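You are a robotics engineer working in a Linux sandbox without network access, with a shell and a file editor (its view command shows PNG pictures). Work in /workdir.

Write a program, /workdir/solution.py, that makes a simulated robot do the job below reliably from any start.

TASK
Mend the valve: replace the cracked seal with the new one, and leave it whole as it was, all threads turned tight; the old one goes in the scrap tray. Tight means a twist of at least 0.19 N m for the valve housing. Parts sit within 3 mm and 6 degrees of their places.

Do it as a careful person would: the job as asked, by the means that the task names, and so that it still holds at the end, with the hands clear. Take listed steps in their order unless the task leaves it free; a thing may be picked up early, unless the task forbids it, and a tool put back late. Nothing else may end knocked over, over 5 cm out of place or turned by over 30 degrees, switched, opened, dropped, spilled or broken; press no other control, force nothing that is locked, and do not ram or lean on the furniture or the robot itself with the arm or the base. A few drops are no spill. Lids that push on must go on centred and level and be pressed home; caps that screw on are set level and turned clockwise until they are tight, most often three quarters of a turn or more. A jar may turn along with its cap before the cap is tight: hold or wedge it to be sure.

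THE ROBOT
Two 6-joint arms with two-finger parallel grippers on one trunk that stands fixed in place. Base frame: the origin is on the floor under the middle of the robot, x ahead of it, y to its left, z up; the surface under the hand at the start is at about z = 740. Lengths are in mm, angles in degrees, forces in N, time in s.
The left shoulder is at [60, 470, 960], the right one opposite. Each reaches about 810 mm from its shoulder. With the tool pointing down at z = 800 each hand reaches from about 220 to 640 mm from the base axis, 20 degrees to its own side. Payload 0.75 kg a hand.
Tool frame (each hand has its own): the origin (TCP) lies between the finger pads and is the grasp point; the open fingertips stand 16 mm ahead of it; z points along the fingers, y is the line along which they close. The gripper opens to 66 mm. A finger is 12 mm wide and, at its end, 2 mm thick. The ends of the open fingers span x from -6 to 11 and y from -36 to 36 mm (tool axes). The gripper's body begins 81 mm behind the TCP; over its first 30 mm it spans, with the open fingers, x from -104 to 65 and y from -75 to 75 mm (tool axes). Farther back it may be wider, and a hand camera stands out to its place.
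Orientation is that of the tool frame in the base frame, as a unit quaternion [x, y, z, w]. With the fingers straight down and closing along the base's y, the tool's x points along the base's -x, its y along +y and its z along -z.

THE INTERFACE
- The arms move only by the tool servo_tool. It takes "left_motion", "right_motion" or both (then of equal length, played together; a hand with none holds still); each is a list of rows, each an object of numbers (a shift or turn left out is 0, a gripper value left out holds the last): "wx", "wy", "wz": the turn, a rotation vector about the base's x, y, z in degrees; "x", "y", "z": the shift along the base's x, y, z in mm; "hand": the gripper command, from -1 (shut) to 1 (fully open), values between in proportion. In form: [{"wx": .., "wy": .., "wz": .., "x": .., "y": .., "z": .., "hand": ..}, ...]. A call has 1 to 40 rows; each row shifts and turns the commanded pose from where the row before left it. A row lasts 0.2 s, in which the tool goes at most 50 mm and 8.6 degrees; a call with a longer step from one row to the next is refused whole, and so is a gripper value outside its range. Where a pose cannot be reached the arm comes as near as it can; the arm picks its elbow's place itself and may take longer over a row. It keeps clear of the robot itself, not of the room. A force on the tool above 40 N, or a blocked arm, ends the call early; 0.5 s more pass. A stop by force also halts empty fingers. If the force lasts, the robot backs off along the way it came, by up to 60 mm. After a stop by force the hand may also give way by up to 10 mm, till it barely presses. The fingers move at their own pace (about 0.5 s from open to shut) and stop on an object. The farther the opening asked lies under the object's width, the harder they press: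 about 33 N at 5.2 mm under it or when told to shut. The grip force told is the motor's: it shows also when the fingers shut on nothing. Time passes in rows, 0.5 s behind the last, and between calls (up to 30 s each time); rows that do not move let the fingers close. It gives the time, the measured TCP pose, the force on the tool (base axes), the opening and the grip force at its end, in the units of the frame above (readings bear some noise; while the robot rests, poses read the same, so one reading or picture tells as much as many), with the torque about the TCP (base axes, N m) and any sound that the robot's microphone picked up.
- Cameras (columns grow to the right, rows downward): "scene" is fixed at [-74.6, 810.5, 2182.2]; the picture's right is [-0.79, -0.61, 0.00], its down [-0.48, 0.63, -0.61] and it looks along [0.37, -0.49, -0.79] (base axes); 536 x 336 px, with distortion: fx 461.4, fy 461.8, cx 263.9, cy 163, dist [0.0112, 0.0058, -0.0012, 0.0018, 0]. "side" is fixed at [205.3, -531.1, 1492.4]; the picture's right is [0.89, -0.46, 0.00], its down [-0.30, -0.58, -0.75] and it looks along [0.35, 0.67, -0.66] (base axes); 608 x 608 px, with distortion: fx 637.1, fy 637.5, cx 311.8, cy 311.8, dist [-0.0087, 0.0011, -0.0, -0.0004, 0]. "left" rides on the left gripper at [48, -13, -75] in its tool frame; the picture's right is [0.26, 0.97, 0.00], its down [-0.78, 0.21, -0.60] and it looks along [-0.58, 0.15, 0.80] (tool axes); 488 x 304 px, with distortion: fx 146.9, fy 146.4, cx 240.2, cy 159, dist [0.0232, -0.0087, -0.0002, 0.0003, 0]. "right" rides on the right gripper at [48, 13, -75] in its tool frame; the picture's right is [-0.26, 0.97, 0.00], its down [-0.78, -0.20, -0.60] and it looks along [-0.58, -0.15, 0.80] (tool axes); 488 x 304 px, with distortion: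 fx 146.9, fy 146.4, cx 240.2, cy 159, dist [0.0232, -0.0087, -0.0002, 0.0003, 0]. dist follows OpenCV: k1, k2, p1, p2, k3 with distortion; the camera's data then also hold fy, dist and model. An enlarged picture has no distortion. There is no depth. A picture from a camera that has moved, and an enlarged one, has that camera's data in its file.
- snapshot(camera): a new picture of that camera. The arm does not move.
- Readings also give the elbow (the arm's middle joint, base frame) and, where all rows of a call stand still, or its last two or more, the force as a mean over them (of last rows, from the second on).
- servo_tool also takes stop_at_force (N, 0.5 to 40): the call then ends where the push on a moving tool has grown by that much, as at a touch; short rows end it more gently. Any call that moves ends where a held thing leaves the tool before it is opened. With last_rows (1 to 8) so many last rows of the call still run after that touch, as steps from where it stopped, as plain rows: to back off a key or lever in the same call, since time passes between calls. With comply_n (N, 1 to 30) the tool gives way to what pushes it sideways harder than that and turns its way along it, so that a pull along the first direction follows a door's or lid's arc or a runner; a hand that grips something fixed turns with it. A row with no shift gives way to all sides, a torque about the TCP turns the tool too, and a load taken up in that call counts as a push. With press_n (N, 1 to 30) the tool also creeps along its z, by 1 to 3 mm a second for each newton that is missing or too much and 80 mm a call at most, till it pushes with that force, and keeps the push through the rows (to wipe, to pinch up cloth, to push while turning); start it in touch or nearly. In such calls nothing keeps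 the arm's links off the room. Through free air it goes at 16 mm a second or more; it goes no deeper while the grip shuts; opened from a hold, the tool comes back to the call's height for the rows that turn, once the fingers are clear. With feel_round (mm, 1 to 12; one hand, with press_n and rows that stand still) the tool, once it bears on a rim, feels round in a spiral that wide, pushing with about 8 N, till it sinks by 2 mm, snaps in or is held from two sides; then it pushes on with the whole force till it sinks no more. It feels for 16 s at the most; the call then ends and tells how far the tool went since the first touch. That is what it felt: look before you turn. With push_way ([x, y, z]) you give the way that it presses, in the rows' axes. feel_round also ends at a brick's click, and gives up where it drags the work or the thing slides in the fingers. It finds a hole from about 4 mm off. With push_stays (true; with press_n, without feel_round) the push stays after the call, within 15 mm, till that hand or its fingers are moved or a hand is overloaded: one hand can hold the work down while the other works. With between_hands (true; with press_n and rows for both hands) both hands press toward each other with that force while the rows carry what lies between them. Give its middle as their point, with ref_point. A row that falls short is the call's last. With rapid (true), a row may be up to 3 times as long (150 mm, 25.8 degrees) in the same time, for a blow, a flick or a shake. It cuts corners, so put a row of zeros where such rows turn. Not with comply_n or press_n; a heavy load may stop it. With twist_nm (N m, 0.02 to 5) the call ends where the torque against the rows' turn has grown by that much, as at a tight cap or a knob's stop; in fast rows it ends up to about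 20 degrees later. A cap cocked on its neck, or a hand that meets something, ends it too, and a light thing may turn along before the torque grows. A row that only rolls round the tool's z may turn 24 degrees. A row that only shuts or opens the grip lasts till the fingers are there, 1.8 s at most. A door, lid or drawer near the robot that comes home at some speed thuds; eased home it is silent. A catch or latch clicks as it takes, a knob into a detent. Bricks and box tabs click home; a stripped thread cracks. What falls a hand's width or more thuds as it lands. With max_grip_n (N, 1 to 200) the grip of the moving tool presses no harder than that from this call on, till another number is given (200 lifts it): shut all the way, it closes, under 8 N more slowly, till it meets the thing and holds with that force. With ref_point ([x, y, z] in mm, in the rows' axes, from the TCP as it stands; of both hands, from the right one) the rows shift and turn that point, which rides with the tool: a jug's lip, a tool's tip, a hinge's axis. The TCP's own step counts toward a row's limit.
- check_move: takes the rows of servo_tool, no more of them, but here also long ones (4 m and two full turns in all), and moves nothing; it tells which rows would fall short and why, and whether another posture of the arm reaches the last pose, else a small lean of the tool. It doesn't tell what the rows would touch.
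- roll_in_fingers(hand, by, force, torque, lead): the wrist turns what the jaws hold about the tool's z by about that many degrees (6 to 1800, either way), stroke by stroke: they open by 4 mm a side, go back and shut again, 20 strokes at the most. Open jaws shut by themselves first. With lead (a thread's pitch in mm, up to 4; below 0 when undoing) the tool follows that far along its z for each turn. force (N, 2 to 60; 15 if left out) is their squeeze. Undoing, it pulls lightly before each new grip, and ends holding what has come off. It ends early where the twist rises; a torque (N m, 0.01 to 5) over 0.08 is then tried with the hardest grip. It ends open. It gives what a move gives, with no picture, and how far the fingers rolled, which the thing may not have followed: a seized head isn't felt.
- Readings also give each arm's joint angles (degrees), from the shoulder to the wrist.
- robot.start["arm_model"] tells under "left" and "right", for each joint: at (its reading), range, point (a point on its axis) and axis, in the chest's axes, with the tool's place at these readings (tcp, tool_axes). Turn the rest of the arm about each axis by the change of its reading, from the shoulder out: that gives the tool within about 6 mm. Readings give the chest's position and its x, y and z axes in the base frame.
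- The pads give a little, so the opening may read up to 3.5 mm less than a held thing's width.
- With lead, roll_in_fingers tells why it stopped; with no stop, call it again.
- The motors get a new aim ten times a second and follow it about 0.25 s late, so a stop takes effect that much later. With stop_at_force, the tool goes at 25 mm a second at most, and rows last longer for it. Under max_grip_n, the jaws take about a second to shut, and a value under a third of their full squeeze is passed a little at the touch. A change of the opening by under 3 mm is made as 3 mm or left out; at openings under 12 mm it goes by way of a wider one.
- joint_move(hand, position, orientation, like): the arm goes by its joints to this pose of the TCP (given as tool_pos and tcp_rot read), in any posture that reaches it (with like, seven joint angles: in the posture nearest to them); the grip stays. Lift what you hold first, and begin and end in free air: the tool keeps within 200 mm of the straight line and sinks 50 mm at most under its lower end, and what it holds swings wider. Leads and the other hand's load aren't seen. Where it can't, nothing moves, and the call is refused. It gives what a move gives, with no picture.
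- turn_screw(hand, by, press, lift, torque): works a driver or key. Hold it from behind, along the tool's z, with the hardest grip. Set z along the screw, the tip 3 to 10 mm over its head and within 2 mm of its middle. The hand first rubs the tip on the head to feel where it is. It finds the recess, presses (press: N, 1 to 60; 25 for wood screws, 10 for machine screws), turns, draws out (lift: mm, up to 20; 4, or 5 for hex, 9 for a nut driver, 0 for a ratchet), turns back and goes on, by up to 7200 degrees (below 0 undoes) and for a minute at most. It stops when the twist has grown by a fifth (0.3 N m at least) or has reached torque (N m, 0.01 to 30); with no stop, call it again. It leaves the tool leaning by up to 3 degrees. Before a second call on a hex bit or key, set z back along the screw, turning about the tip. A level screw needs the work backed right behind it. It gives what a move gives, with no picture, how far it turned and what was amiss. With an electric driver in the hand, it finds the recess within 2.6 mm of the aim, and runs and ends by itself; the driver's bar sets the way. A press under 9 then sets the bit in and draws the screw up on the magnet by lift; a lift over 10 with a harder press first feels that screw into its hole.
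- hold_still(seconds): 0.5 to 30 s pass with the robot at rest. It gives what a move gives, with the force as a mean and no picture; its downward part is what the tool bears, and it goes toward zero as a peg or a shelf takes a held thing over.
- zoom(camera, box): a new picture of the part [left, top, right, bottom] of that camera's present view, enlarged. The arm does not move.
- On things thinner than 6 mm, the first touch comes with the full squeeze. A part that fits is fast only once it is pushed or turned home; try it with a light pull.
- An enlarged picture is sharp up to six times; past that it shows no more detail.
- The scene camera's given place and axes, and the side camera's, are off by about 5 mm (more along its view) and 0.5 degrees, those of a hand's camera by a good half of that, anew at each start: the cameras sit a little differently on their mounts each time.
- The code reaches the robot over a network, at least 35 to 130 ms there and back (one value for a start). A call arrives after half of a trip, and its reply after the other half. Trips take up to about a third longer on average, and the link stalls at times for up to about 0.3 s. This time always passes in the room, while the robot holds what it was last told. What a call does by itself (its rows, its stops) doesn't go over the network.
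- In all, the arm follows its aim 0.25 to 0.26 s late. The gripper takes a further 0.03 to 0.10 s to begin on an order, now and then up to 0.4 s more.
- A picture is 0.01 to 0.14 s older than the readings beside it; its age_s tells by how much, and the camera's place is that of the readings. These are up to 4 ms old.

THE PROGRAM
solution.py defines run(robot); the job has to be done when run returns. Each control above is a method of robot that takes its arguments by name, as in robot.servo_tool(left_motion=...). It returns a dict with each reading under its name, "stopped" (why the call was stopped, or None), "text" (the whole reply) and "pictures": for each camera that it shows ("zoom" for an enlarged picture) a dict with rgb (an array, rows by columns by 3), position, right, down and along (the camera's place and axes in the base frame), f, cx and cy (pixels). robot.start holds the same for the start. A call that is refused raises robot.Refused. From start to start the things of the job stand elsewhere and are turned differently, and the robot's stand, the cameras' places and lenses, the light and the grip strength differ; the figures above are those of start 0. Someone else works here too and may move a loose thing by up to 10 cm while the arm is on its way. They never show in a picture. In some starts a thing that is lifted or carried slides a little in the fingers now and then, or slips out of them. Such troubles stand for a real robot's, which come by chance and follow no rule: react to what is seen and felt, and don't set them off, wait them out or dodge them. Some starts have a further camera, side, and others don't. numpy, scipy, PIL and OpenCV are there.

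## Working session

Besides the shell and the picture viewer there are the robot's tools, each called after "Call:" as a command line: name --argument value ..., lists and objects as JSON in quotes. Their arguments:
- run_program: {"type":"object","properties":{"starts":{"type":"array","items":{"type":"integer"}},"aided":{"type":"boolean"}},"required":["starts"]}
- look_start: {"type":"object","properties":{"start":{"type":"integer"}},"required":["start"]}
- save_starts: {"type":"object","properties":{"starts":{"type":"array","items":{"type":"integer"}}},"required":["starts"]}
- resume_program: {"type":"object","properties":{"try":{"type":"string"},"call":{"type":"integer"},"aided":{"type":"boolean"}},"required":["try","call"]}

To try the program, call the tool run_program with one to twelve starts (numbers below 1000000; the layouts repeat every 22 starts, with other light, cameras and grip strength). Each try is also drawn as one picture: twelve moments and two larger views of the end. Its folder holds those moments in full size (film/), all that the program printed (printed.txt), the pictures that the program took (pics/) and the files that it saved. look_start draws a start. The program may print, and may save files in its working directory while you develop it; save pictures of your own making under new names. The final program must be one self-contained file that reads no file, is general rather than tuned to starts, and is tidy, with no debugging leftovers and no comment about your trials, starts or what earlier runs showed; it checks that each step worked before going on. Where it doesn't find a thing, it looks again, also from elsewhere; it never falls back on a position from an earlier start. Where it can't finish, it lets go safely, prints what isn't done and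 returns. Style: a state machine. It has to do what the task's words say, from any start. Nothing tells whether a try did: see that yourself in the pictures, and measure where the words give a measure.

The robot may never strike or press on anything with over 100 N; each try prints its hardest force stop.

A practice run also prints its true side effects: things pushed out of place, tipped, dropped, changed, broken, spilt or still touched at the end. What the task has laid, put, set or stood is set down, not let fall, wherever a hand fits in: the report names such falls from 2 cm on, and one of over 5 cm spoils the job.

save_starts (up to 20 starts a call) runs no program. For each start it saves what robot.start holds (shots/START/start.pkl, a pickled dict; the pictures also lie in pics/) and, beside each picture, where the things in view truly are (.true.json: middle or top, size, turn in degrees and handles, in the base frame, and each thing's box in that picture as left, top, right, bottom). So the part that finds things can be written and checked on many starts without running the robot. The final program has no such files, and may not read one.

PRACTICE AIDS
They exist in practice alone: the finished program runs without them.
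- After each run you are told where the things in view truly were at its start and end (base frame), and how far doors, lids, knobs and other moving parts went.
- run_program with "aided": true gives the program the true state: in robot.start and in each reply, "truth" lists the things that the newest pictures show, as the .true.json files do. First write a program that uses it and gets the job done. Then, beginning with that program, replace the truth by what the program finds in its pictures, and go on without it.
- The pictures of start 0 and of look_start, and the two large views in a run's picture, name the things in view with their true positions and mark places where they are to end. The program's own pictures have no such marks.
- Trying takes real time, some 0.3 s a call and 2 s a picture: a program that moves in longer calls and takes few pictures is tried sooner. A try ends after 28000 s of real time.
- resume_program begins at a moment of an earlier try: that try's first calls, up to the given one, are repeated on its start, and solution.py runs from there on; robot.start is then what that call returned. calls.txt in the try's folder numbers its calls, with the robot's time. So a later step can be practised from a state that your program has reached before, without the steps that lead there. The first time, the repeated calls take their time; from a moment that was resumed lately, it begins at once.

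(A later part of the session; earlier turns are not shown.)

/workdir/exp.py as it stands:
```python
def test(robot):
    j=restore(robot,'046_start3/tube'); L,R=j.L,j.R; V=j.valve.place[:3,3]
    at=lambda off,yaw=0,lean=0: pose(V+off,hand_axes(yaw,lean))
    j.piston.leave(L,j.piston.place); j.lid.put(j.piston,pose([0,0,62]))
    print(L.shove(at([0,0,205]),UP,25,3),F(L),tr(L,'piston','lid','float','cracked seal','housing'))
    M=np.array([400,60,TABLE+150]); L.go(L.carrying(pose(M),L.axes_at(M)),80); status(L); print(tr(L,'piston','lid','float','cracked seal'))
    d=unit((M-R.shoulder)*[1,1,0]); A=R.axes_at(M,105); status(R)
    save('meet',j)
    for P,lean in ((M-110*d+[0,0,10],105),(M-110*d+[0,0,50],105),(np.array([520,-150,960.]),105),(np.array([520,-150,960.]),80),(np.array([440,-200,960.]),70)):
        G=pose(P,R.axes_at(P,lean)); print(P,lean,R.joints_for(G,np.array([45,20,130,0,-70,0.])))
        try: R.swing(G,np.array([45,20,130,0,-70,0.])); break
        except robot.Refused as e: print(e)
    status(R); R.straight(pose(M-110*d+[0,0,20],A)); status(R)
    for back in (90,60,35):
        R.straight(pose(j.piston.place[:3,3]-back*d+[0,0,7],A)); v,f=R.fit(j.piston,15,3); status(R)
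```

View /workdir/pics/a.png

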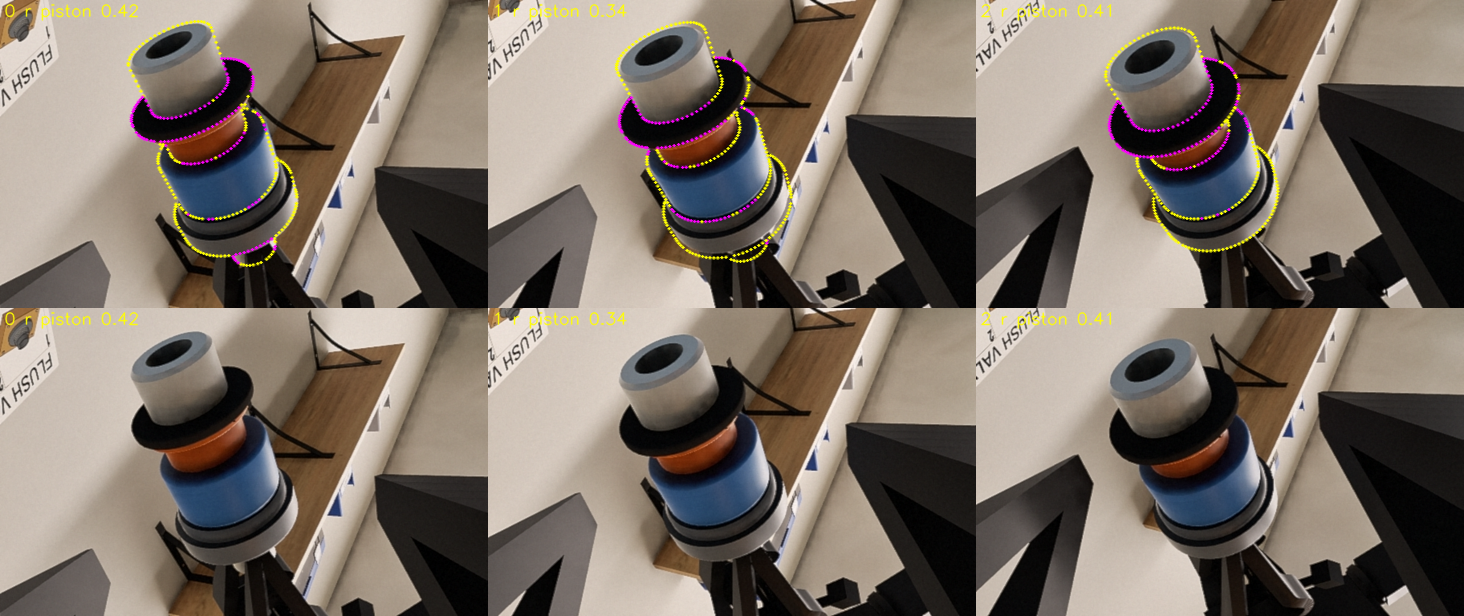

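```bash
cd /workdir && ls && wc -l p*.py xlib.py exp.py && cat mk.sh && cat p1_geometry.py p2_vision.py
```

```text
an1.py
an10.py
an11.py
an12.py
an13.py
an14.py
an2.py
an3.py
an4.py
an5.py
an6.py
an7.py
an8.py
an9.py
ba.py
dev.py
exp.py
items3.pkl
items4.pkl
kin.py
mk.sh
old
p1_geometry.py
p2_vision.py
p3_things.py
p4_arm.py
p5_hands.py
pics
runs
shots
show_starts.py
showlog.py
solution.py
start0
vis.py
xlib.py
   81 p1_geometry.py
  264 p2_vision.py
  126 p3_things.py
  276 p4_arm.py
  124 p5_hands.py
   59 xlib.py
   15 exp.py
  945 total
cat p[0-9]_*.py xlib.py ${1:-exp.py} > solution.py
import cv2
import numpy as np
from scipy.linalg import block_diag
from scipy.spatial import ConvexHull
from scipy.spatial.transform import Rotation


# ---------------------------------------------------------------- geometry

UP = np.array([0.0, 0.0, 1.0])


def turn(vector):
    return Rotation.from_rotvec(np.asarray(vector, float), degrees=True).as_matrix()


def turn_of(matrix):
    return Rotation.from_matrix(matrix).as_rotvec(degrees=True)


def pose(place=(0, 0, 0), axes=None):
    T = np.eye(4)
    T[:3, 3] = place
    if axes is not None:
        T[:3, :3] = axes
    return T


def inv(T):
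    return pose(-T[:3, :3].T @ T[:3, 3], T[:3, :3].T)


def apply(T, points):
    return np.asarray(points, float) @ T[:3, :3].T + T[:3, 3]


def unit(v):
    v = np.asarray(v, float)
    return v / np.maximum(np.linalg.norm(v, axis=-1, keepdims=True), 1e-12)


def gap(A, B):
    """The shift and turn (outer axes) that take pose B to pose A."""
    return np.r_[A[:3, 3] - B[:3, 3], turn_of(A[:3, :3] @ B[:3, :3].T)]


def nudged(T, x):
    """The pose shifted by x[:3] and turned by x[3:] about its own origin."""
    return pose(T[:3, 3] + x[:3], turn(x[3:]) @ T[:3, :3])


def raised(T, dz):
    return pose(T[:3, 3] + dz * UP, T[:3, :3])


def tilt(T):
    return np.degrees(np.arccos(np.clip(T[2, 2], -1, 1)))


def upright(T):
    """The turn vector that stands the pose's z axis straight up."""
    return unit(np.cross(T[:3, 2], UP)) * tilt(T)


def bearing(v):
    return np.degrees(np.arctan2(v[1], v[0]))


def heading(angle):
    return np.array([np.cos(np.radians(angle)), np.sin(np.radians(angle)), 0.0])


def hand_axes(yaw, lean=0.0):
    """Fingers down, camera looking along the bearing yaw, fingertips leaning that way by lean."""
    return turn([0, 0, yaw]) @ turn([0, -lean, 0]) @ np.diag([-1.0, 1.0, -1.0])


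def yaw_of(T):
    return bearing(T[:3, 1]) - 90 + 360 * (bearing(T[:3, 1]) < -90)


# ---------------------------------------------------------------- shapes

COLOURS = dict(table=(105, 130, 152), wood=(200, 155, 88), grey=(118, 120, 124), white=(215, 212, 206),
               green=(45, 150, 58), blue=(35, 100, 190), orange=(225, 110, 30), red=(210, 55, 35),
               black=(35, 35, 36), yellow=(225, 175, 30))


def log_colour(name, light=1.0):
    return np.log(light * np.array(COLOURS[name]) + 10)


def rounded(corners):
    """An outline of (radius, height[, rounding]) corners as a polygon."""
    at = np.array([c[:2] for c in corners], float)
    points = []
    for i, corner in enumerate(corners):
        size = corner[2] if len(corner) > 2 else 0
        before, after = unit(at[i - 1] - at[i]), unit(at[(i + 1) % len(at)] - at[i])
        for t in (0, 1 / 3, 2 / 3, 1) if size > 0 else (0,):
            bow = ((1 - t) ** 2 * before + t ** 2 * after) / ((1 - t) ** 2 + t ** 2 + 2 ** 0.5 * t * (1 - t))
            points.append(at[i] + max(size, 0) * bow)
    return np.array(points)


class Turned:
    """A solid turned about its z axis; its outline runs anticlockwise in the (radius, height) plane."""

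    def __init__(self, colour, corners, light=1.0):
        self.colour = log_colour(colour, light)
        self.a = rounded(corners)
        self.ab = np.roll(self.a, -1, 0) - self.a
        self.n = unit(self.ab)[:, ::-1] * [1, -1]
        self.n_before = np.roll(self.n, 1, 0)
        bend = self.n_before[:, 0] * self.n[:, 1] - self.n_before[:, 1] * self.n[:, 0]
        self.ridges = np.flatnonzero((bend > 1e-6) & (self.a[:, 0] > 0.1))
        self.middle = (self.a[:, 1].min() + self.a[:, 1].max()) / 2 * UP
        self.size = np.hypot(self.a[:, 0], self.a[:, 1] - self.middle[2]).max()

    def contour(self, eye, step):
        """Points, tangents and outward directions of the silhouette seen from eye."""
        found = []
        for i in self.ridges:
            r, z = self.a[i]
            angle = np.linspace(0, 2 * np.pi, int(max(16, 2 * np.pi * r / step)), endpoint=False)
            out = np.stack([np.cos(angle), np.sin(angle), 0 * angle], 1)
            p = r * out + z * UP
            n1, n2 = (n[0] * out + n[1] * UP for n in (self.n_before[i], self.n[i]))
            k = ((eye - p) * n1).sum(1) * ((eye - p) * n2).sum(1) < 0
            found.append((p[k], np.cross(UP, out[k]), (n1 + n2)[k]))
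        rho, phi = max(np.hypot(*eye[:2]), 1e-6), np.arctan2(eye[1], eye[0])
        for a, ab, n in zip(self.a, self.ab, self.n):
            length = np.linalg.norm(ab)
            if n[0] < 0.1 or length < 3:
                continue
            cos = (a[0] - n[1] * (eye[2] - a[1]) / n[0]) / rho
            if abs(cos) > 0.97:
                continue
            count = int(length * np.sqrt(1 - cos ** 2) * rho / np.linalg.norm(eye - a[1] * UP) / step) + 1
            u = (np.arange(count)[:, None] + 0.5) / count
            for angle in (phi + np.arccos(cos), phi - np.arccos(cos)):
                plane = np.array([[np.cos(angle), np.sin(angle), 0], UP])
                found.append(((a + u * ab) @ plane, 0 * u + ab @ plane / length, 0 * u + n @ plane))
        return map(np.vstack, zip(*found))

    def hit(self, eye, rays):
        """How far each unit ray goes till it meets the solid."""
        far = np.full(len(rays), np.inf)
        near = (self.middle - eye) @ (self.middle - eye) - (rays @ (self.middle - eye)) ** 2 < self.size ** 2
        d = rays[near]
        nr, nz = self.n.T
        k, dz = (self.n * self.a).sum(1) - nz * eye[2], d[:, 2:] * nz
        A = nr ** 2 * (d[:, :2] ** 2).sum(1)[:, None] - dz ** 2
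        B = nr ** 2 * (d[:, :2] @ eye[:2])[:, None] + k * dz
        C = nr ** 2 * (eye[:2] @ eye[:2]) - k ** 2
        with np.errstate(all="ignore"):
            root = np.sqrt(np.where(np.abs(nr) < 1e-6, 0, B * B - A * C))
            for t in ((-B - root) / A, (-B + root) / A):
                r = np.hypot(eye[0] + t * d[:, :1], eye[1] + t * d[:, 1:2]) - self.a[:, 0]
                z = eye[2] + t * d[:, 2:] - self.a[:, 1]
                u = (r * self.ab[:, 0] + z * self.ab[:, 1]) / (self.ab ** 2).sum(1)
                on = (t > 0) & (u >= 0) & (u <= 1) & (np.abs(r * nr + z * nz) < 0.01)
                far[near] = np.minimum(far[near], np.where(on, t, np.inf).min(1, initial=np.inf))
        return far


class Block:
    """The convex solid round some points."""

    def __init__(self, colour, points):
        self.colour = log_colour(colour)
        self.points = np.asarray(points, float)
        hull = ConvexHull(self.points)
        self.middle = self.points.mean(0)
        self.planes = np.unique(hull.equations.round(6), axis=0)
        face, side = np.nonzero(hull.neighbors > np.arange(len(hull.neighbors))[:, None])
        self.ends = self.points[np.stack([hull.simplices[face, (side + i) % 3] for i in (1, 2)])]
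        self.faces = hull.equations[np.stack([face, hull.neighbors[face, side]])]

    def contour(self, eye, step):
        facing = self.faces @ np.r_[eye, 1]
        found = [np.zeros((3, 0, 3))]
        for i in np.flatnonzero(facing[0] * facing[1] < 0):
            a, b = self.ends[:, i]
            count = int(np.linalg.norm(np.cross(b - a, unit(eye - a))) / step)
            u = (np.arange(count)[:, None] + 0.5) / max(count, 1)
            found.append((a + u * (b - a), 0 * u + unit(b - a), 0 * u + self.faces[:, i, :3].sum(0)))
        return map(np.vstack, zip(*found))

    def hit(self, eye, rays):
        rate = rays @ self.planes[:, :3].T
        with np.errstate(all="ignore"):
            t = -(self.planes @ np.r_[eye, 1]) / rate
        first, last = np.where(rate < 0, t, 0).max(1), np.where(rate > 0, t, np.inf).min(1)
        return np.where((first < last) & (first > 0), first, np.inf)


def slab(colour, half_x, half_y, corner, corners):
    """A box with rounded upright edges; corners give its side as (inset, height[, rounding])."""
    side = rounded([(-9, corners[0][1])] + [(-c[0],) + tuple(c[1:]) for c in corners] + [(-9, corners[-1][1])])
    return Block(colour, [[sx * (half_x - corner + (corner + r) * np.cos(a)),
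                           sy * (half_y - corner + (corner + r) * np.sin(a)), z]
                          for r, z in side[1:-1] for sx in (1, -1) for sy in (1, -1)
                          for a in np.radians([0, 30, 60, 90])])


# ---------------------------------------------------------------- fitting shapes to pictures

class View:
    """A picture with its lens, the camera's pose as read, and a mask of what the fingers hide."""

    def __init__(self, picture):
        self.rgb = picture["rgb"]
        self.f = np.array([picture["f"], picture.get("fy", picture["f"])], float)
        self.c = np.array([picture["cx"], picture["cy"]], float)
        self.dist = np.array(picture.get("dist", np.zeros(5)), float)
        axes = np.stack([picture["right"], picture["down"], picture["along"]], 1)
        self.read = pose(picture["position"], Rotation.from_matrix(axes).as_matrix())
        self.camera = self.read
        self.soft = cv2.GaussianBlur(self.rgb.astype(np.float32), (0, 0), 0.6)
        self.hidden = np.zeros(self.rgb.shape[:2], np.uint8)

    def project(self, points):
        """Pixels of points given in the camera's frame."""
        xy = points[..., :2] / np.maximum(points[..., 2:], 1e-3)
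        x, y, r2 = xy[..., :1], xy[..., 1:], np.minimum((xy ** 2).sum(-1, keepdims=True), 4)
        k1, k2, p1, p2 = self.dist[:4]
        skew = np.concatenate([2 * p1 * x * y + p2 * (r2 + 2 * x * x), p1 * (r2 + 2 * y * y) + 2 * p2 * x * y], -1)
        return (xy * (1 + k1 * r2 + k2 * r2 * r2) + skew) * self.f + self.c

    def rays(self, uv):
        d = np.concatenate([(uv - self.c) / self.f, np.ones(uv.shape[:-1] + (1,))], -1)
        for _ in range(4 if self.dist.any() else 0):
            d[..., :2] += (uv - self.project(d)) / self.f
        return unit(d)

    def free(self, uv):
        h, w = self.hidden.shape
        u, v = np.moveaxis(np.round(np.clip(uv, -9, 9999)).astype(int), -1, 0)
        inside = (u >= 2) & (u < w - 2) & (v >= 2) & (v < h - 2)
        return inside & (self.hidden[np.clip(v, 0, h - 1), np.clip(u, 0, w - 1)] == 0)

    def sample(self, uv):
        uv = uv.astype(np.float32)
        return cv2.remap(self.soft, uv[..., 0], uv[..., 1], cv2.INTER_LINEAR, borderMode=cv2.BORDER_REPLICATE)

    def hide(self, scene, margin):
        """Masks convex solids (shape, pose in the camera's frame), widened by margin radians."""
        mask = np.zeros_like(self.hidden)
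        for shape, T in scene:
            uv = np.clip(self.project(apply(T, shape.points)), -2e4, 2e4)
            cv2.fillConvexPoly(mask, cv2.convexHull(np.round(uv).astype(np.int32)), 1)
        size = 2 * int(margin * self.f[0] + 0.5) + 1
        self.hidden |= cv2.dilate(mask, cv2.getStructuringElement(cv2.MORPH_ELLIPSE, (size, size)))


def cast(scene, rays):
    """Which of the scene's (shape, pose) each ray meets first (-1: none), and how far off."""
    far = np.stack([np.full(len(rays), 1e9)] + [s.hit(inv(T)[:3, 3], rays @ T[:3, :3]) for s, T in scene])
    return far.argmin(0) - 1, far.min(0)


def outline(view, scene, count):
    """Visible edges of the scene's first count shapes: points, pixels, normals, colour steps, owners."""
    found = []
    for i, (shape, T) in enumerate(scene[:count]):
        eye = inv(T)[:3, 3]
        p, along, out = shape.contour(eye, 4 * np.linalg.norm(eye - shape.middle) / view.f[0])
        p, along, out = apply(T, p), along @ T[:3, :3].T, out @ T[:3, :3].T
        away = unit(np.cross(along, p))
        away *= np.sign((away * out).sum(1))[:, None]
        uv = view.project(p)
        n = unit(view.project(p + 0.05 * along) - uv)[:, ::-1] * [1, -1]
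        n *= np.sign((n * (view.project(p + 0.05 * away) - uv)).sum(1))[:, None]
        k = (p[:, 2] > 10) & view.free(uv - 2 * n) & view.free(uv + 2 * n)
        found.append((p[k], uv[k], n[k], np.full(k.sum(), i)))
    p, uv, n, owner = map(np.concatenate, zip(*found))
    probes = uv[:, None] + np.array([-2.2, -0.7, 1.0, 2.5])[:, None] * n[:, None]
    who, far = (a.reshape(-1, 4) for a in cast(scene, view.rays(probes.reshape(-1, 2))))
    colour = np.array([shape.colour for shape, _ in scene] + [log_colour("table")])[who]
    changes = np.diff(colour, axis=1).any(-1)
    behind = far - np.linalg.norm(p, axis=1)[:, None]
    k = (who[:, 1] == owner) & (np.abs(behind[:, 1]) < 10) & (behind[:, 2] > -6) & (changes == [0, 1, 0]).all(1)
    return p[k], uv[k], n[k], (colour[:, 2] - colour[:, 1])[k], owner[k]


def unshaded(step):
    return step - 0.6 * step.mean(-1, keepdims=True)


def find_edges(view, uv, n, step, reach):
    """How far along each normal the edge with the expected colour step lies, and whether there is one."""
    t = np.arange(-reach - 3, reach + 3.01, 0.5)
    at = uv[:, None] + t[:, None] * n[:, None]
    line = view.sample(at)
    logs, want, t = np.log(line + 10), unshaded(step), t[6:-6]
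    seen = unshaded(logs[:, 9:-3] - logs[:, 3:-9])
    size = np.linalg.norm(want, axis=1, keepdims=True)
    along = (seen * want[:, None]).sum(-1) / size
    across = np.sqrt(np.maximum((seen ** 2).sum(-1) - along ** 2, 0))
    score = view.free(at[:, 6:-6]) * (along - 0.4 * across) / size
    best, rows = (score * (1 - 0.35 * (t / reach) ** 2)).argmax(1), np.arange(len(uv))
    there = (score[rows, best] > 0.2) & (best > 0) & (best < len(t) - 1)
    window = line[rows[:, None], best[:, None] + np.arange(1, 12)]
    slope = (np.diff(window, axis=1) * (window[:, 8] - window[:, 2])[:, None]).sum(-1)
    slope = np.maximum(slope - 0.35 * np.maximum(slope.max(1, keepdims=True), 0), 0)
    return t[best] + slope @ np.arange(-2.25, 2.3, 0.5) / (slope.sum(1) + 1e-9), there


def pixel_rates(view, p, n, pivot):
    """How edges move along their normals as the body shifts and turns about pivot."""
    g = np.concatenate([n * view.f, -(n * view.f * p[:, :2] / p[:, 2:]).sum(1, keepdims=True)], 1) / p[:, 2:]
    return np.concatenate([g, np.radians(np.cross(p - pivot, g))], 1)


class Fit:
    """The pose in the camera's frame at which a body's edges lie on those of the picture.

    body is a list of (shape, pose in the body), others one of (shape, pose in the camera's frame);
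    spread gives how far the guess may be off, along and about the body's own axes.
    """

    def __init__(self, view, body, guess, spread, others=()):
        axes = np.kron(np.eye(2), guess[:3, :3])
        prior = axes @ np.diag(1 / np.asarray(spread, float) ** 2) @ axes.T
        self.T, self.info, self.share, self.count = guess, prior, 0.0, 0
        widest = np.clip(1.3 * max(spread[:3]) * view.f[0] / np.linalg.norm(guess[:3, 3]), 10, 40)
        for reach in np.round(np.geomspace(widest, 3, int(2.3 * np.log(widest / 3)) + 2)):
            scene = [(shape, self.T @ place) for shape, place in body] + list(others)
            p, uv, n, step, owner = outline(view, scene, len(body))
            if len(p) < 8:
                self.share, self.count = 0.0, 0
                break
            t, there = find_edges(view, uv, n, step, reach)
            J, x, dx = pixel_rates(view, p, n, self.T[:3, 3]), gap(self.T, guess), np.zeros(6)
            for limit in np.geomspace(1.2 * reach, max(reach / 3, 1.0), 6):
                w = there * np.maximum(1 - ((t - J @ dx) / limit) ** 2, 0) ** 2 / (limit / 2) ** 2
                self.info = (J.T * w) @ J + prior
                dx = np.linalg.solve(self.info, (J.T * w) @ t - prior @ x)
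            self.T = nudged(self.T, dx)
            self.good, self.owner = there & (np.abs(t - J @ dx) < 1.2), owner
            self.share, self.count = self.good.mean(), self.good.sum()
            self.marks = uv + n * (J @ dx)[:, None]
```

```bash
cd /workdir && cat p3_things.py p4_arm.py
```

```text
# ---------------------------------------------------------------- the things of the job

TABLE = 740.0
HERE = np.eye(4)


def both_fingers(points):
    return [Block("black", np.array(points, float) * [1, side, 1]) for side in (1, -1)]


# The hand's frame is the tool's, moved to the middle between the fingertips.
TIPS = pose([3.6, 0, 16])
FINGER_ENDS = both_fingers([(x, y, 0) for x in (-5, 5) for y in (0.1, 1.7)]
                           + [(15.1, 6, -54), (15.7, 25.2, -54), (-24.3, 5.4, -54), (-24, 22, -54)])
KNUCKLES = both_fingers([(x, y, z) for x, z in ((15, -54), (19, -60), (21, -72), (16, -84), (-32, -84), (-30, -66))
                         for y in (6, 27)])


def fingers(shapes, width):
    return [(shape, pose([0, side * width / 2, 0])) for shape, side in zip(shapes, (1, -1))]


def placed(body, T):
    return [(shape, T @ place) for shape, place in body]


def solid(colour, corners, light=1.0):
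    return [(Turned(colour, corners, light), HERE)]


def lining(colour, radius, height):
    """The shaded wall of a bore."""
    return solid(colour, [(radius - 0.03, 0), (radius, 0), (radius, height + 0.01), (radius - 0.03, height + 0.01)], 0.5)


def hollow(colour, radius, height):
    """A dark round opening."""
    return solid(colour, [(0, height), (radius, height), (radius, height + 0.02), (0, height + 0.02)], 0.4)


class Thing:
    """Something rigid, with its origin in the middle of its underside, that rides on a carrier.

    tips is the height at which the fingertips take it, width how wide it is there, seat its height on the piston.
    """

    def __init__(self, name, colour, radius, height, shapes, tips=0, width=0, seat=0):
        self.name, self.colour, self.radius, self.height, self.shapes = name, colour, radius, height, shapes
        self.tips, self.width, self.seat = tips, width, seat
        self.carrier, self.offset, self.riders = None, HERE, []

    @property
    def place(self):
        return self.offset if self.carrier is None else self.carrier.place @ self.offset

    def put(self, carrier, offset):
        if self.carrier is not None:
            self.carrier.riders.remove(self)
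        self.carrier, self.offset = carrier, offset
        if carrier is not None:
            carrier.riders.append(self)

    def leave(self, carrier, place):
        self.put(carrier, inv(carrier.place) @ place)

    def body(self, without=None):
        return self.shapes + [piece for rider in self.riders if rider is not without
                              for piece in placed(rider.body(without), rider.offset)]

    def corners(self):
        """Points round the thing and its riders, in its own frame."""
        own = [self.radius * heading(a) + z * UP for a in range(0, 360, 45) for z in (0, self.height)]
        return np.vstack([own] + [apply(rider.offset, rider.corners()) for rider in self.riders])


def make_valve():
    block = [(slab("wood", 62, 62, 3, [(0, 0, 1.1), (0, 19.8, 1.4)]), HERE)]
    base = solid("grey", [(0, 19.8), (42.1, 19.8), (42.1, 25.8, 0.8), (25.7, 25.8), (25.7, 35), (20.5, 35),
                          (20.5, 47, 0.8), (16.5, 47), (16.5, 29), (0, 29)])
    return Thing("valve", "wood", 88, 20, block + base)


def make_stand():
    return Thing("stand", "wood", 32, 27, solid("wood", [(0, 0), (32, 0), (32, 7.5, 0.8), (17, 7.5), (17, 20, 1),
                                                         (11, 20), (11, 27, 1.5), (0, 27)]))


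def make_tray():
    return Thing("tray", "yellow", 80, 25, [(slab("yellow", 50, 65, 10, [(0, 0, 2), (0, 25, 1)]), HERE)])


def make_housing():
    return Thing("housing", "white", 29.5, 76, lining("white", 26.5, 76)
                 + solid("white", [(26.5, 0), (29.46, 0, 0.5), (29.46, 76, 0.7), (26.5, 76)]), 62, 59)


def make_piston():
    return Thing("piston", "white", 16, 106, hollow("white", 8.9, 106)
                 + solid("white", [(0, 0), (16.1, 0, 1), (16.1, 18), (12.13, 18), (12.13, 106, 1.2), (0, 106)]), 88, 24)


def make_seal(name, colour):
    return Thing(name, colour, 25, 4, solid(colour, [(12.55, 0), (25.05, 0, 1.05), (25.05, 4, 1.05), (12.55, 4)]),
                 -2, 50, 18)


def make_collar():
    return Thing("collar", "orange", 22, 16, lining("orange", 12.8, 16)
                 + solid("orange", [(12.8, 0), (22.1, 0, 0.6), (22.1, 3.4, 0.8), (17.1, 3.4), (17.1, 16, 1.2),
                                    (12.8, 16)]), 6.5, 34, 22)


def make_float():
    return Thing("float", "blue", 24, 24, lining("blue", 12.8, 24)
                 + solid("blue", [(12.8, 0), (24, 0, 2), (24, 24, 2), (12.8, 24)]), 7, 48, 38)


def make_lid():
    return Thing("lid", "grey", 29.5, 18, lining("grey", 13, 18)
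                 + solid("grey", [(13, 0), (26, 0), (26, 6), (29.45, 6), (29.45, 18, 2.3), (13, 18)]), 8.5, 59, 62)


def make_funnel():
    return Thing("funnel", "green", 19, 38, hollow("green", 16.6, 38)
                 + solid("green", [(0, 0), (8.8, 0), (8.8, 10), (12.7, 10), (12.7, 24), (19, 34.5), (19, 38, 0.5),
                                   (0, 38)]), 23, 36.5, 96)
# ---------------------------------------------------------------- the arms

JOINTS = [0, 1, 3, 4, 5, 6]
STILL = np.zeros(6)


class Trouble(Exception):
    """A step did not work."""


def cross_matrix(v):
    return np.cross(np.eye(3), v)


def carried(offset):
    """Maps a shift and turn about one point to those about a point at this offset from it."""
    M = np.eye(6)
    M[:3, 3:] = -np.radians(cross_matrix(offset))
    return M


class Chain:
    """An arm's kinematics as its motors read them."""

    def __init__(self, start, side):
        model, chest = start["arm_model"][side], np.array(start["chest position"])
        self.at, self.range = np.array(model["at"])[JOINTS], np.array(model["range"])[JOINTS]
        self.points, self.axes = np.array(model["point"])[JOINTS] + chest, unit(np.array(model["axis"])[JOINTS])
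        self.tool = pose(model["tcp"] + chest, Rotation.from_matrix(np.transpose(model["tool_axes"])).as_matrix())

    def forward(self, q):
        """The tool's pose, and its shift and turn for a degree of each joint."""
        T, points, axes = np.eye(4), [], []
        for point, axis, R in zip(self.points, self.axes, turn(self.axes * (q - self.at)[:, None])):
            points.append(apply(T, point))
            axes.append(T[:3, :3] @ axis)
            T = T @ pose(point - R @ point, R)
        T = T @ self.tool
        return T, np.vstack([np.radians(np.cross(axes, T[:3, 3] - points)).T, np.transpose(axes)])


def solve(forward, goal, q):
    """The joint angles near q at which forward gives the goal, or None."""
    for _ in range(40):
        T, J = forward(q)
        miss = gap(goal, T)
        if np.abs(miss).max() < 0.005:
            return q
        step = np.linalg.solve(J.T @ J + 1e-4 * np.eye(6), J.T @ miss)
        q = q + step * min(1, 15 / np.abs(step).max())
    return None


class Arm:
    """Moves one hand by its true pose.

    The true pose is the read one plus errors that a Kalman filter learns from pictures: joint offsets, sag,
    offsets of the hand and of the mount, and a rest that holds only near the last picture's posture.
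    Each joint sticks within a band of its command, so commands lead by the band's edge.
    """

    ERRORS = np.r_[[2.5] * 6, [0.6] * 3, [3] * 3, [1] * 3, [8, 8, 3, 0.5, 0.5, 1], [0.8] * 3, [0.2] * 3]
    LAGS = np.r_[4, 4, 8, 0.7, 0.7, 0.4, [0.6] * 6, 0.04, 0.2, 0.08, 0.08, 0.08, 0.08, 0.05, 0.3, 0.2, 0.1, 0.1, 0.1]
    STICKING = np.array([0.06, 0.12, 0.12, 0.1, 0.12, 0.15])
    STIFFNESS = np.array([150, 240, 280, 60, 200, 60])

    def __init__(self, robot, side):
        self.robot, self.side, self.chain = robot, side, Chain(robot.start, side)
        self.shoulder = self.chain.points[1]
        self.take_reading(robot.start)
        self.aim_q, self.aim = self.q, self.chain.forward(self.q)[0]
        self.lags = np.r_[np.zeros(12), 0.16, 1.05, 0.3, 0.2, 0.2, 0.3, np.zeros(6)]
        self.lag_doubt = np.diag(self.LAGS ** 2)
        self.eye_read = self.eye = inv(self.chain.tool @ TIPS) @ View(robot.start["pictures"][side]).read
        self.errors, self.doubt, self.seen_q = np.zeros(27), np.diag(self.ERRORS ** 2), self.q
        self.picture_size = robot.start["pictures"][side]["rgb"].shape[1::-1]
        self.lens = View(robot.start["pictures"][side])

    def take_reading(self, reply):
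        read = pose(reply[self.side + "_tool_pos"], Rotation.from_quat(reply[self.side + "_tcp_rot"]).as_matrix())
        q = np.array(reply[self.side + "_joint angles"])[JOINTS]
        T, J = self.chain.forward(q)
        weight = 1 / np.array([0.12] * 3 + [0.04] * 3) ** 2
        self.q = q + np.linalg.solve((J.T * weight) @ J + np.eye(6) / 0.04 ** 2, (J.T * weight) @ gap(read, T))
        self.width, self.reply = reply[self.side + "_gripper_width"], reply

    # The true pose.

    def nearness(self, q):
        return np.exp(-np.sum(((q - self.seen_q) / [20, 20, 25, 20, 25, 50]) ** 2))

    def model(self, q):
        """The hand's true pose, and its rates by the joints and by the errors."""
        e, near = self.errors, self.nearness(q)
        sag = np.zeros((6, 3))
        sag[[1, 2, 4], [0, 1, 2]] = self.chain.forward(q)[1][2, [1, 2, 4]] / 8
        tool, J = self.chain.forward(q + e[:6] + sag @ e[6:9])
        T = tool @ TIPS @ pose(e[9:12], turn(e[12:15]))
        J = carried(T[:3, 3] - tool[:3, 3]) @ J
        mount = carried(T[:3, 3] - self.shoulder)
        T = nudged(T, mount @ e[15:21] + near * e[21:])
        return T, J, np.hstack([J, J @ sag, np.kron(np.eye(2), T[:3, :3]), mount, near * np.eye(6)])

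    @property
    def place(self):
        return self.model(self.q)[0]

    def learn(self, view, fit, place, loose):
        """Takes in that the picture shows a thing at place, as fit tells; of a loose one only height and tilt count."""
        near = self.nearness(view.q)
        fade = np.r_[np.ones(21), [0.95 * near] * 6]
        self.errors, self.seen_q = self.errors * fade, view.q
        self.doubt = self.doubt * np.outer(fade, fade) + np.diag((1 - fade ** 2) * self.ERRORS ** 2)
        seen = place @ inv(fit.T) @ inv(self.eye)
        G = np.kron(np.eye(2), (seen @ self.eye)[:3, :3].T) @ carried(place[:3, 3] - seen[:3, 3])
        noise = 6 * np.linalg.inv(G.T @ fit.info @ G) + np.diag([0.1] * 3 + [0.03] * 3) ** 2
        if loose:
            slack = 50 * carried(seen[:3, 3] - place[:3, 3])[:, [0, 1, 5]]
            noise = noise + slack @ slack.T
        before = self.errors
        for _ in range(3):
            T, _, A = self.model(view.q)
            gain = self.doubt @ A.T @ np.linalg.inv(A @ self.doubt @ A.T + noise)
            self.errors = before + gain @ (gap(seen, T) + A @ (self.errors - before))
        self.doubt = self.doubt - gain @ A @ self.doubt
        view.camera = self.model(view.q)[0] @ self.eye

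    # Looking.

    def look(self, points=None):
        """A picture from the hand's camera, enlarged to hold these points if any are given."""
        if points is None:
            view = View(self.robot.snapshot(camera=self.side)["pictures"][self.side])
        else:
            uv = self.lens.project(apply(inv(self.place @ self.eye), points))
            view = zoom(self.robot, self.side, uv, self.picture_size)
        view.q = solve(self.chain.forward, view.read @ inv(TIPS @ self.eye_read), self.q)
        view.q = self.q if view.q is None else view.q
        view.camera = self.model(view.q)[0] @ self.eye
        view.hide([(shape, inv(self.eye) @ T) for shapes in (FINGER_ENDS, KNUCKLES)
                   for shape, T in fingers(shapes, self.width)], 0.008)
        return view

    def find_fingers(self):
        """Finds where the camera sits on the hand from where it sees the open fingers."""
        view = self.look(apply(self.place, [(x, y, z) for x in (-12, 12) for y in (-42, 42) for z in (6, -15)]))
        view.hidden[:] = 0
        view.hide([(shape, inv(self.eye) @ T) for shape, T in fingers(KNUCKLES, self.width)], 0.15)
        fit = Fit(view, fingers(FINGER_ENDS, self.width), inv(self.eye), [4, 4, 4, 0.2, 0.2, 0.2])
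        if fit.share > 0.7:
            self.eye = inv(fit.T)
        return fit.share > 0.7

    # Moving.

    def joints_for(self, goal, q=None):
        q = solve(lambda q: self.model(q)[:2], goal, self.q if q is None else q)
        if q is None:
            raise Trouble(f"the {self.side} hand does not reach {goal[:3, 3].round()}")
        return q

    def lead_rates(self, q, way):
        """How the lead that each joint's command needs, going that way, depends on the lags."""
        T, J = self.chain.forward(q)
        offset = np.linalg.solve(J.T @ J + 1e-4 * np.eye(6), J.T) @ block_diag(np.eye(3), T[:3, :3])
        return np.hstack([offset, np.diag(J[2] / 8), np.diag(way), np.eye(6)])

    def command(self, q, way=STILL):
        return q + self.lead_rates(q, way) @ self.lags

    def send(self, aims, grip=None, **options):
        """Commands these joint angles, one row each; tells why the call stopped early, if it did."""
        rows = []
        for q in aims:
            T = self.chain.forward(q)[0]
            rows.append(dict(zip(("x", "y", "z", "wx", "wy", "wz"), map(float, gap(T, self.aim)))))
            self.aim, self.aim_q = T, q
            if grip is not None:
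                rows[-1]["hand"] = float(np.clip(grip / 33 - 1, -1, 1))
        self.take_reading(self.robot.servo_tool(**{self.side + "_motion": rows}, **options))
        stopped = self.reply["stopped"] or ("out of reach" if "out of reach" in self.reply["text"] else None)
        if stopped:
            self.lose_aim()
        return stopped

    def lose_aim(self):
        self.aim_q = self.command(self.q)
        self.aim = self.chain.forward(self.aim_q)[0]
        self.lag_doubt[:6, :6] += np.diag(2 * self.LAGS[:6]) ** 2

    def follow(self, path, free=True, **options):
        """Leads the joints along the path and eases them; in free air, learns the lags from where they end."""
        start, last, way, aims = self.q, self.q, STILL, []
        for q in path:
            moves = np.abs(q - last) > 0.03
            way, last = np.where(moves, np.sign(q - last), way), np.where(moves, q, last)
            aims.append(self.command(q, way))
        stopped = self.send(aims + [aims[-1]] * 2 + [self.command(path[-1])], **options)
        drift = 0.02 + 0.004 * np.abs(path[-1] - start).max()
        self.lag_doubt[18:, 18:] += np.diag(drift * self.LAGS[18:] / 0.2) ** 2
        if free and not stopped:
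            A = self.lead_rates(self.q, way)[way != 0]
            noise = np.diag(self.STICKING[way != 0] ** 2)
            gain = self.lag_doubt @ A.T @ np.linalg.inv(A @ self.lag_doubt @ A.T + noise)
            self.lags = self.lags + gain @ ((aims[-1] - self.q)[way != 0] - A @ self.lags)
            self.lag_doubt = self.lag_doubt - gain @ A @ self.lag_doubt
        return stopped

    def line(self, goal, speed):
        """Joint angles, one for each row, along the straight way to the goal."""
        start = self.place
        way = gap(goal, start)
        rows = max(np.linalg.norm(way[:3]) / (0.2 * speed), np.linalg.norm(way[3:]) / min(0.1 * speed, 5.0))
        count = int(np.clip(1.3 * rows + 2, 2, 37))
        u = np.arange(1, count + 1) / count
        path = [self.q]
        for share in u - 0.3 * np.sin(2 * np.pi * u) / (2 * np.pi):
            path.append(self.joints_for(nudged(start, share * way), path[-1]))
        return path[1:]

    def move(self, goal, speed=120, **options):
        return self.follow(self.line(goal, speed), **options)

    def settle(self, goal, within=0.4, tries=8):
        """Closes the last gap: by the whole arm, and the last millimetre by the wrist alone."""
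        for i in range(tries):
            T, J, _ = self.model(self.q)
            miss = gap(goal, T)
            if np.linalg.norm(miss[:2]) > 1.5 or abs(miss[2]) > 2 or np.abs(miss[3:]).max() > 0.8:
                self.move(goal, 20)
            elif np.linalg.norm(miss[:2]) > within:
                self.follow([self.q + np.r_[0, 0, 0, np.linalg.solve(J[[0, 1, 5], 3:], [*miss[:2], 0])]])
            else:
                return i
        return tries

    def swing(self, goal, like):
        """Goes to the goal by the joints, in the posture near like."""
        q = self.joints_for(goal, like)
        T = self.chain.forward(self.command(q))[0]
        self.take_reading(self.robot.joint_move(hand=self.side, position=T[:3, 3].tolist(),
                                                orientation=Rotation.from_matrix(T[:3, :3]).as_quat().tolist(),
                                                like=np.insert(q, 2, 0).tolist()))
        self.lose_aim()

    def shove(self, goal, way, most, step):
        """Goes straight to the goal, along way, pushing with up to most newtons; tells how far it fell short."""
        force, trim, stalls = 0.0, np.zeros(6), 0
        for _ in range(150):
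            T, J, _ = self.model(self.q)
            left = (goal[:3, 3] - T[:3, 3]) @ way
            if left < 0.4 or stalls > 2:
                break
            trim = np.clip(0.9 * trim + 0.4 * gap(pose(goal[:3, 3] - left * way, goal[:3, :3]), T), -3, 3)
            q = self.joints_for(nudged(pose(goal[:3, 3] - max(left - step, 0) * way, goal[:3, :3]), trim))
            give = np.degrees(np.degrees(way @ J[:3]) / 1000 / self.STIFFNESS)
            if self.send([self.command(q, np.clip((q - self.q) / 0.05, -1, 1)) + force * give] * 2):
                force, stalls = 0.5 * force, stalls + 1
                continue
            went = (self.place[:3, 3] - T[:3, 3]) @ way
            stalls += force >= most and went < 0.3
            force = np.clip(force + min(step, left) - went, 0, most)
        self.send([self.command(self.q)] * 2)
        return (goal[:3, 3] - self.place[:3, 3]) @ way


def zoom(robot, camera, uv, size):
    """An enlarged picture of the box round these pixels."""
    size = np.array(size)
    low, high = uv.min(0), uv.max(0)
    half = np.clip((high - low).astype(float) / size, 1 / 6, 1).max() * size / 2
    middle = np.clip((low + high) / 2, half, size - half)
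    box = np.round(np.r_[middle - half, middle + half]).astype(int)
    return View(robot.zoom(camera=camera, box=box.tolist())["pictures"]["zoom"])
```

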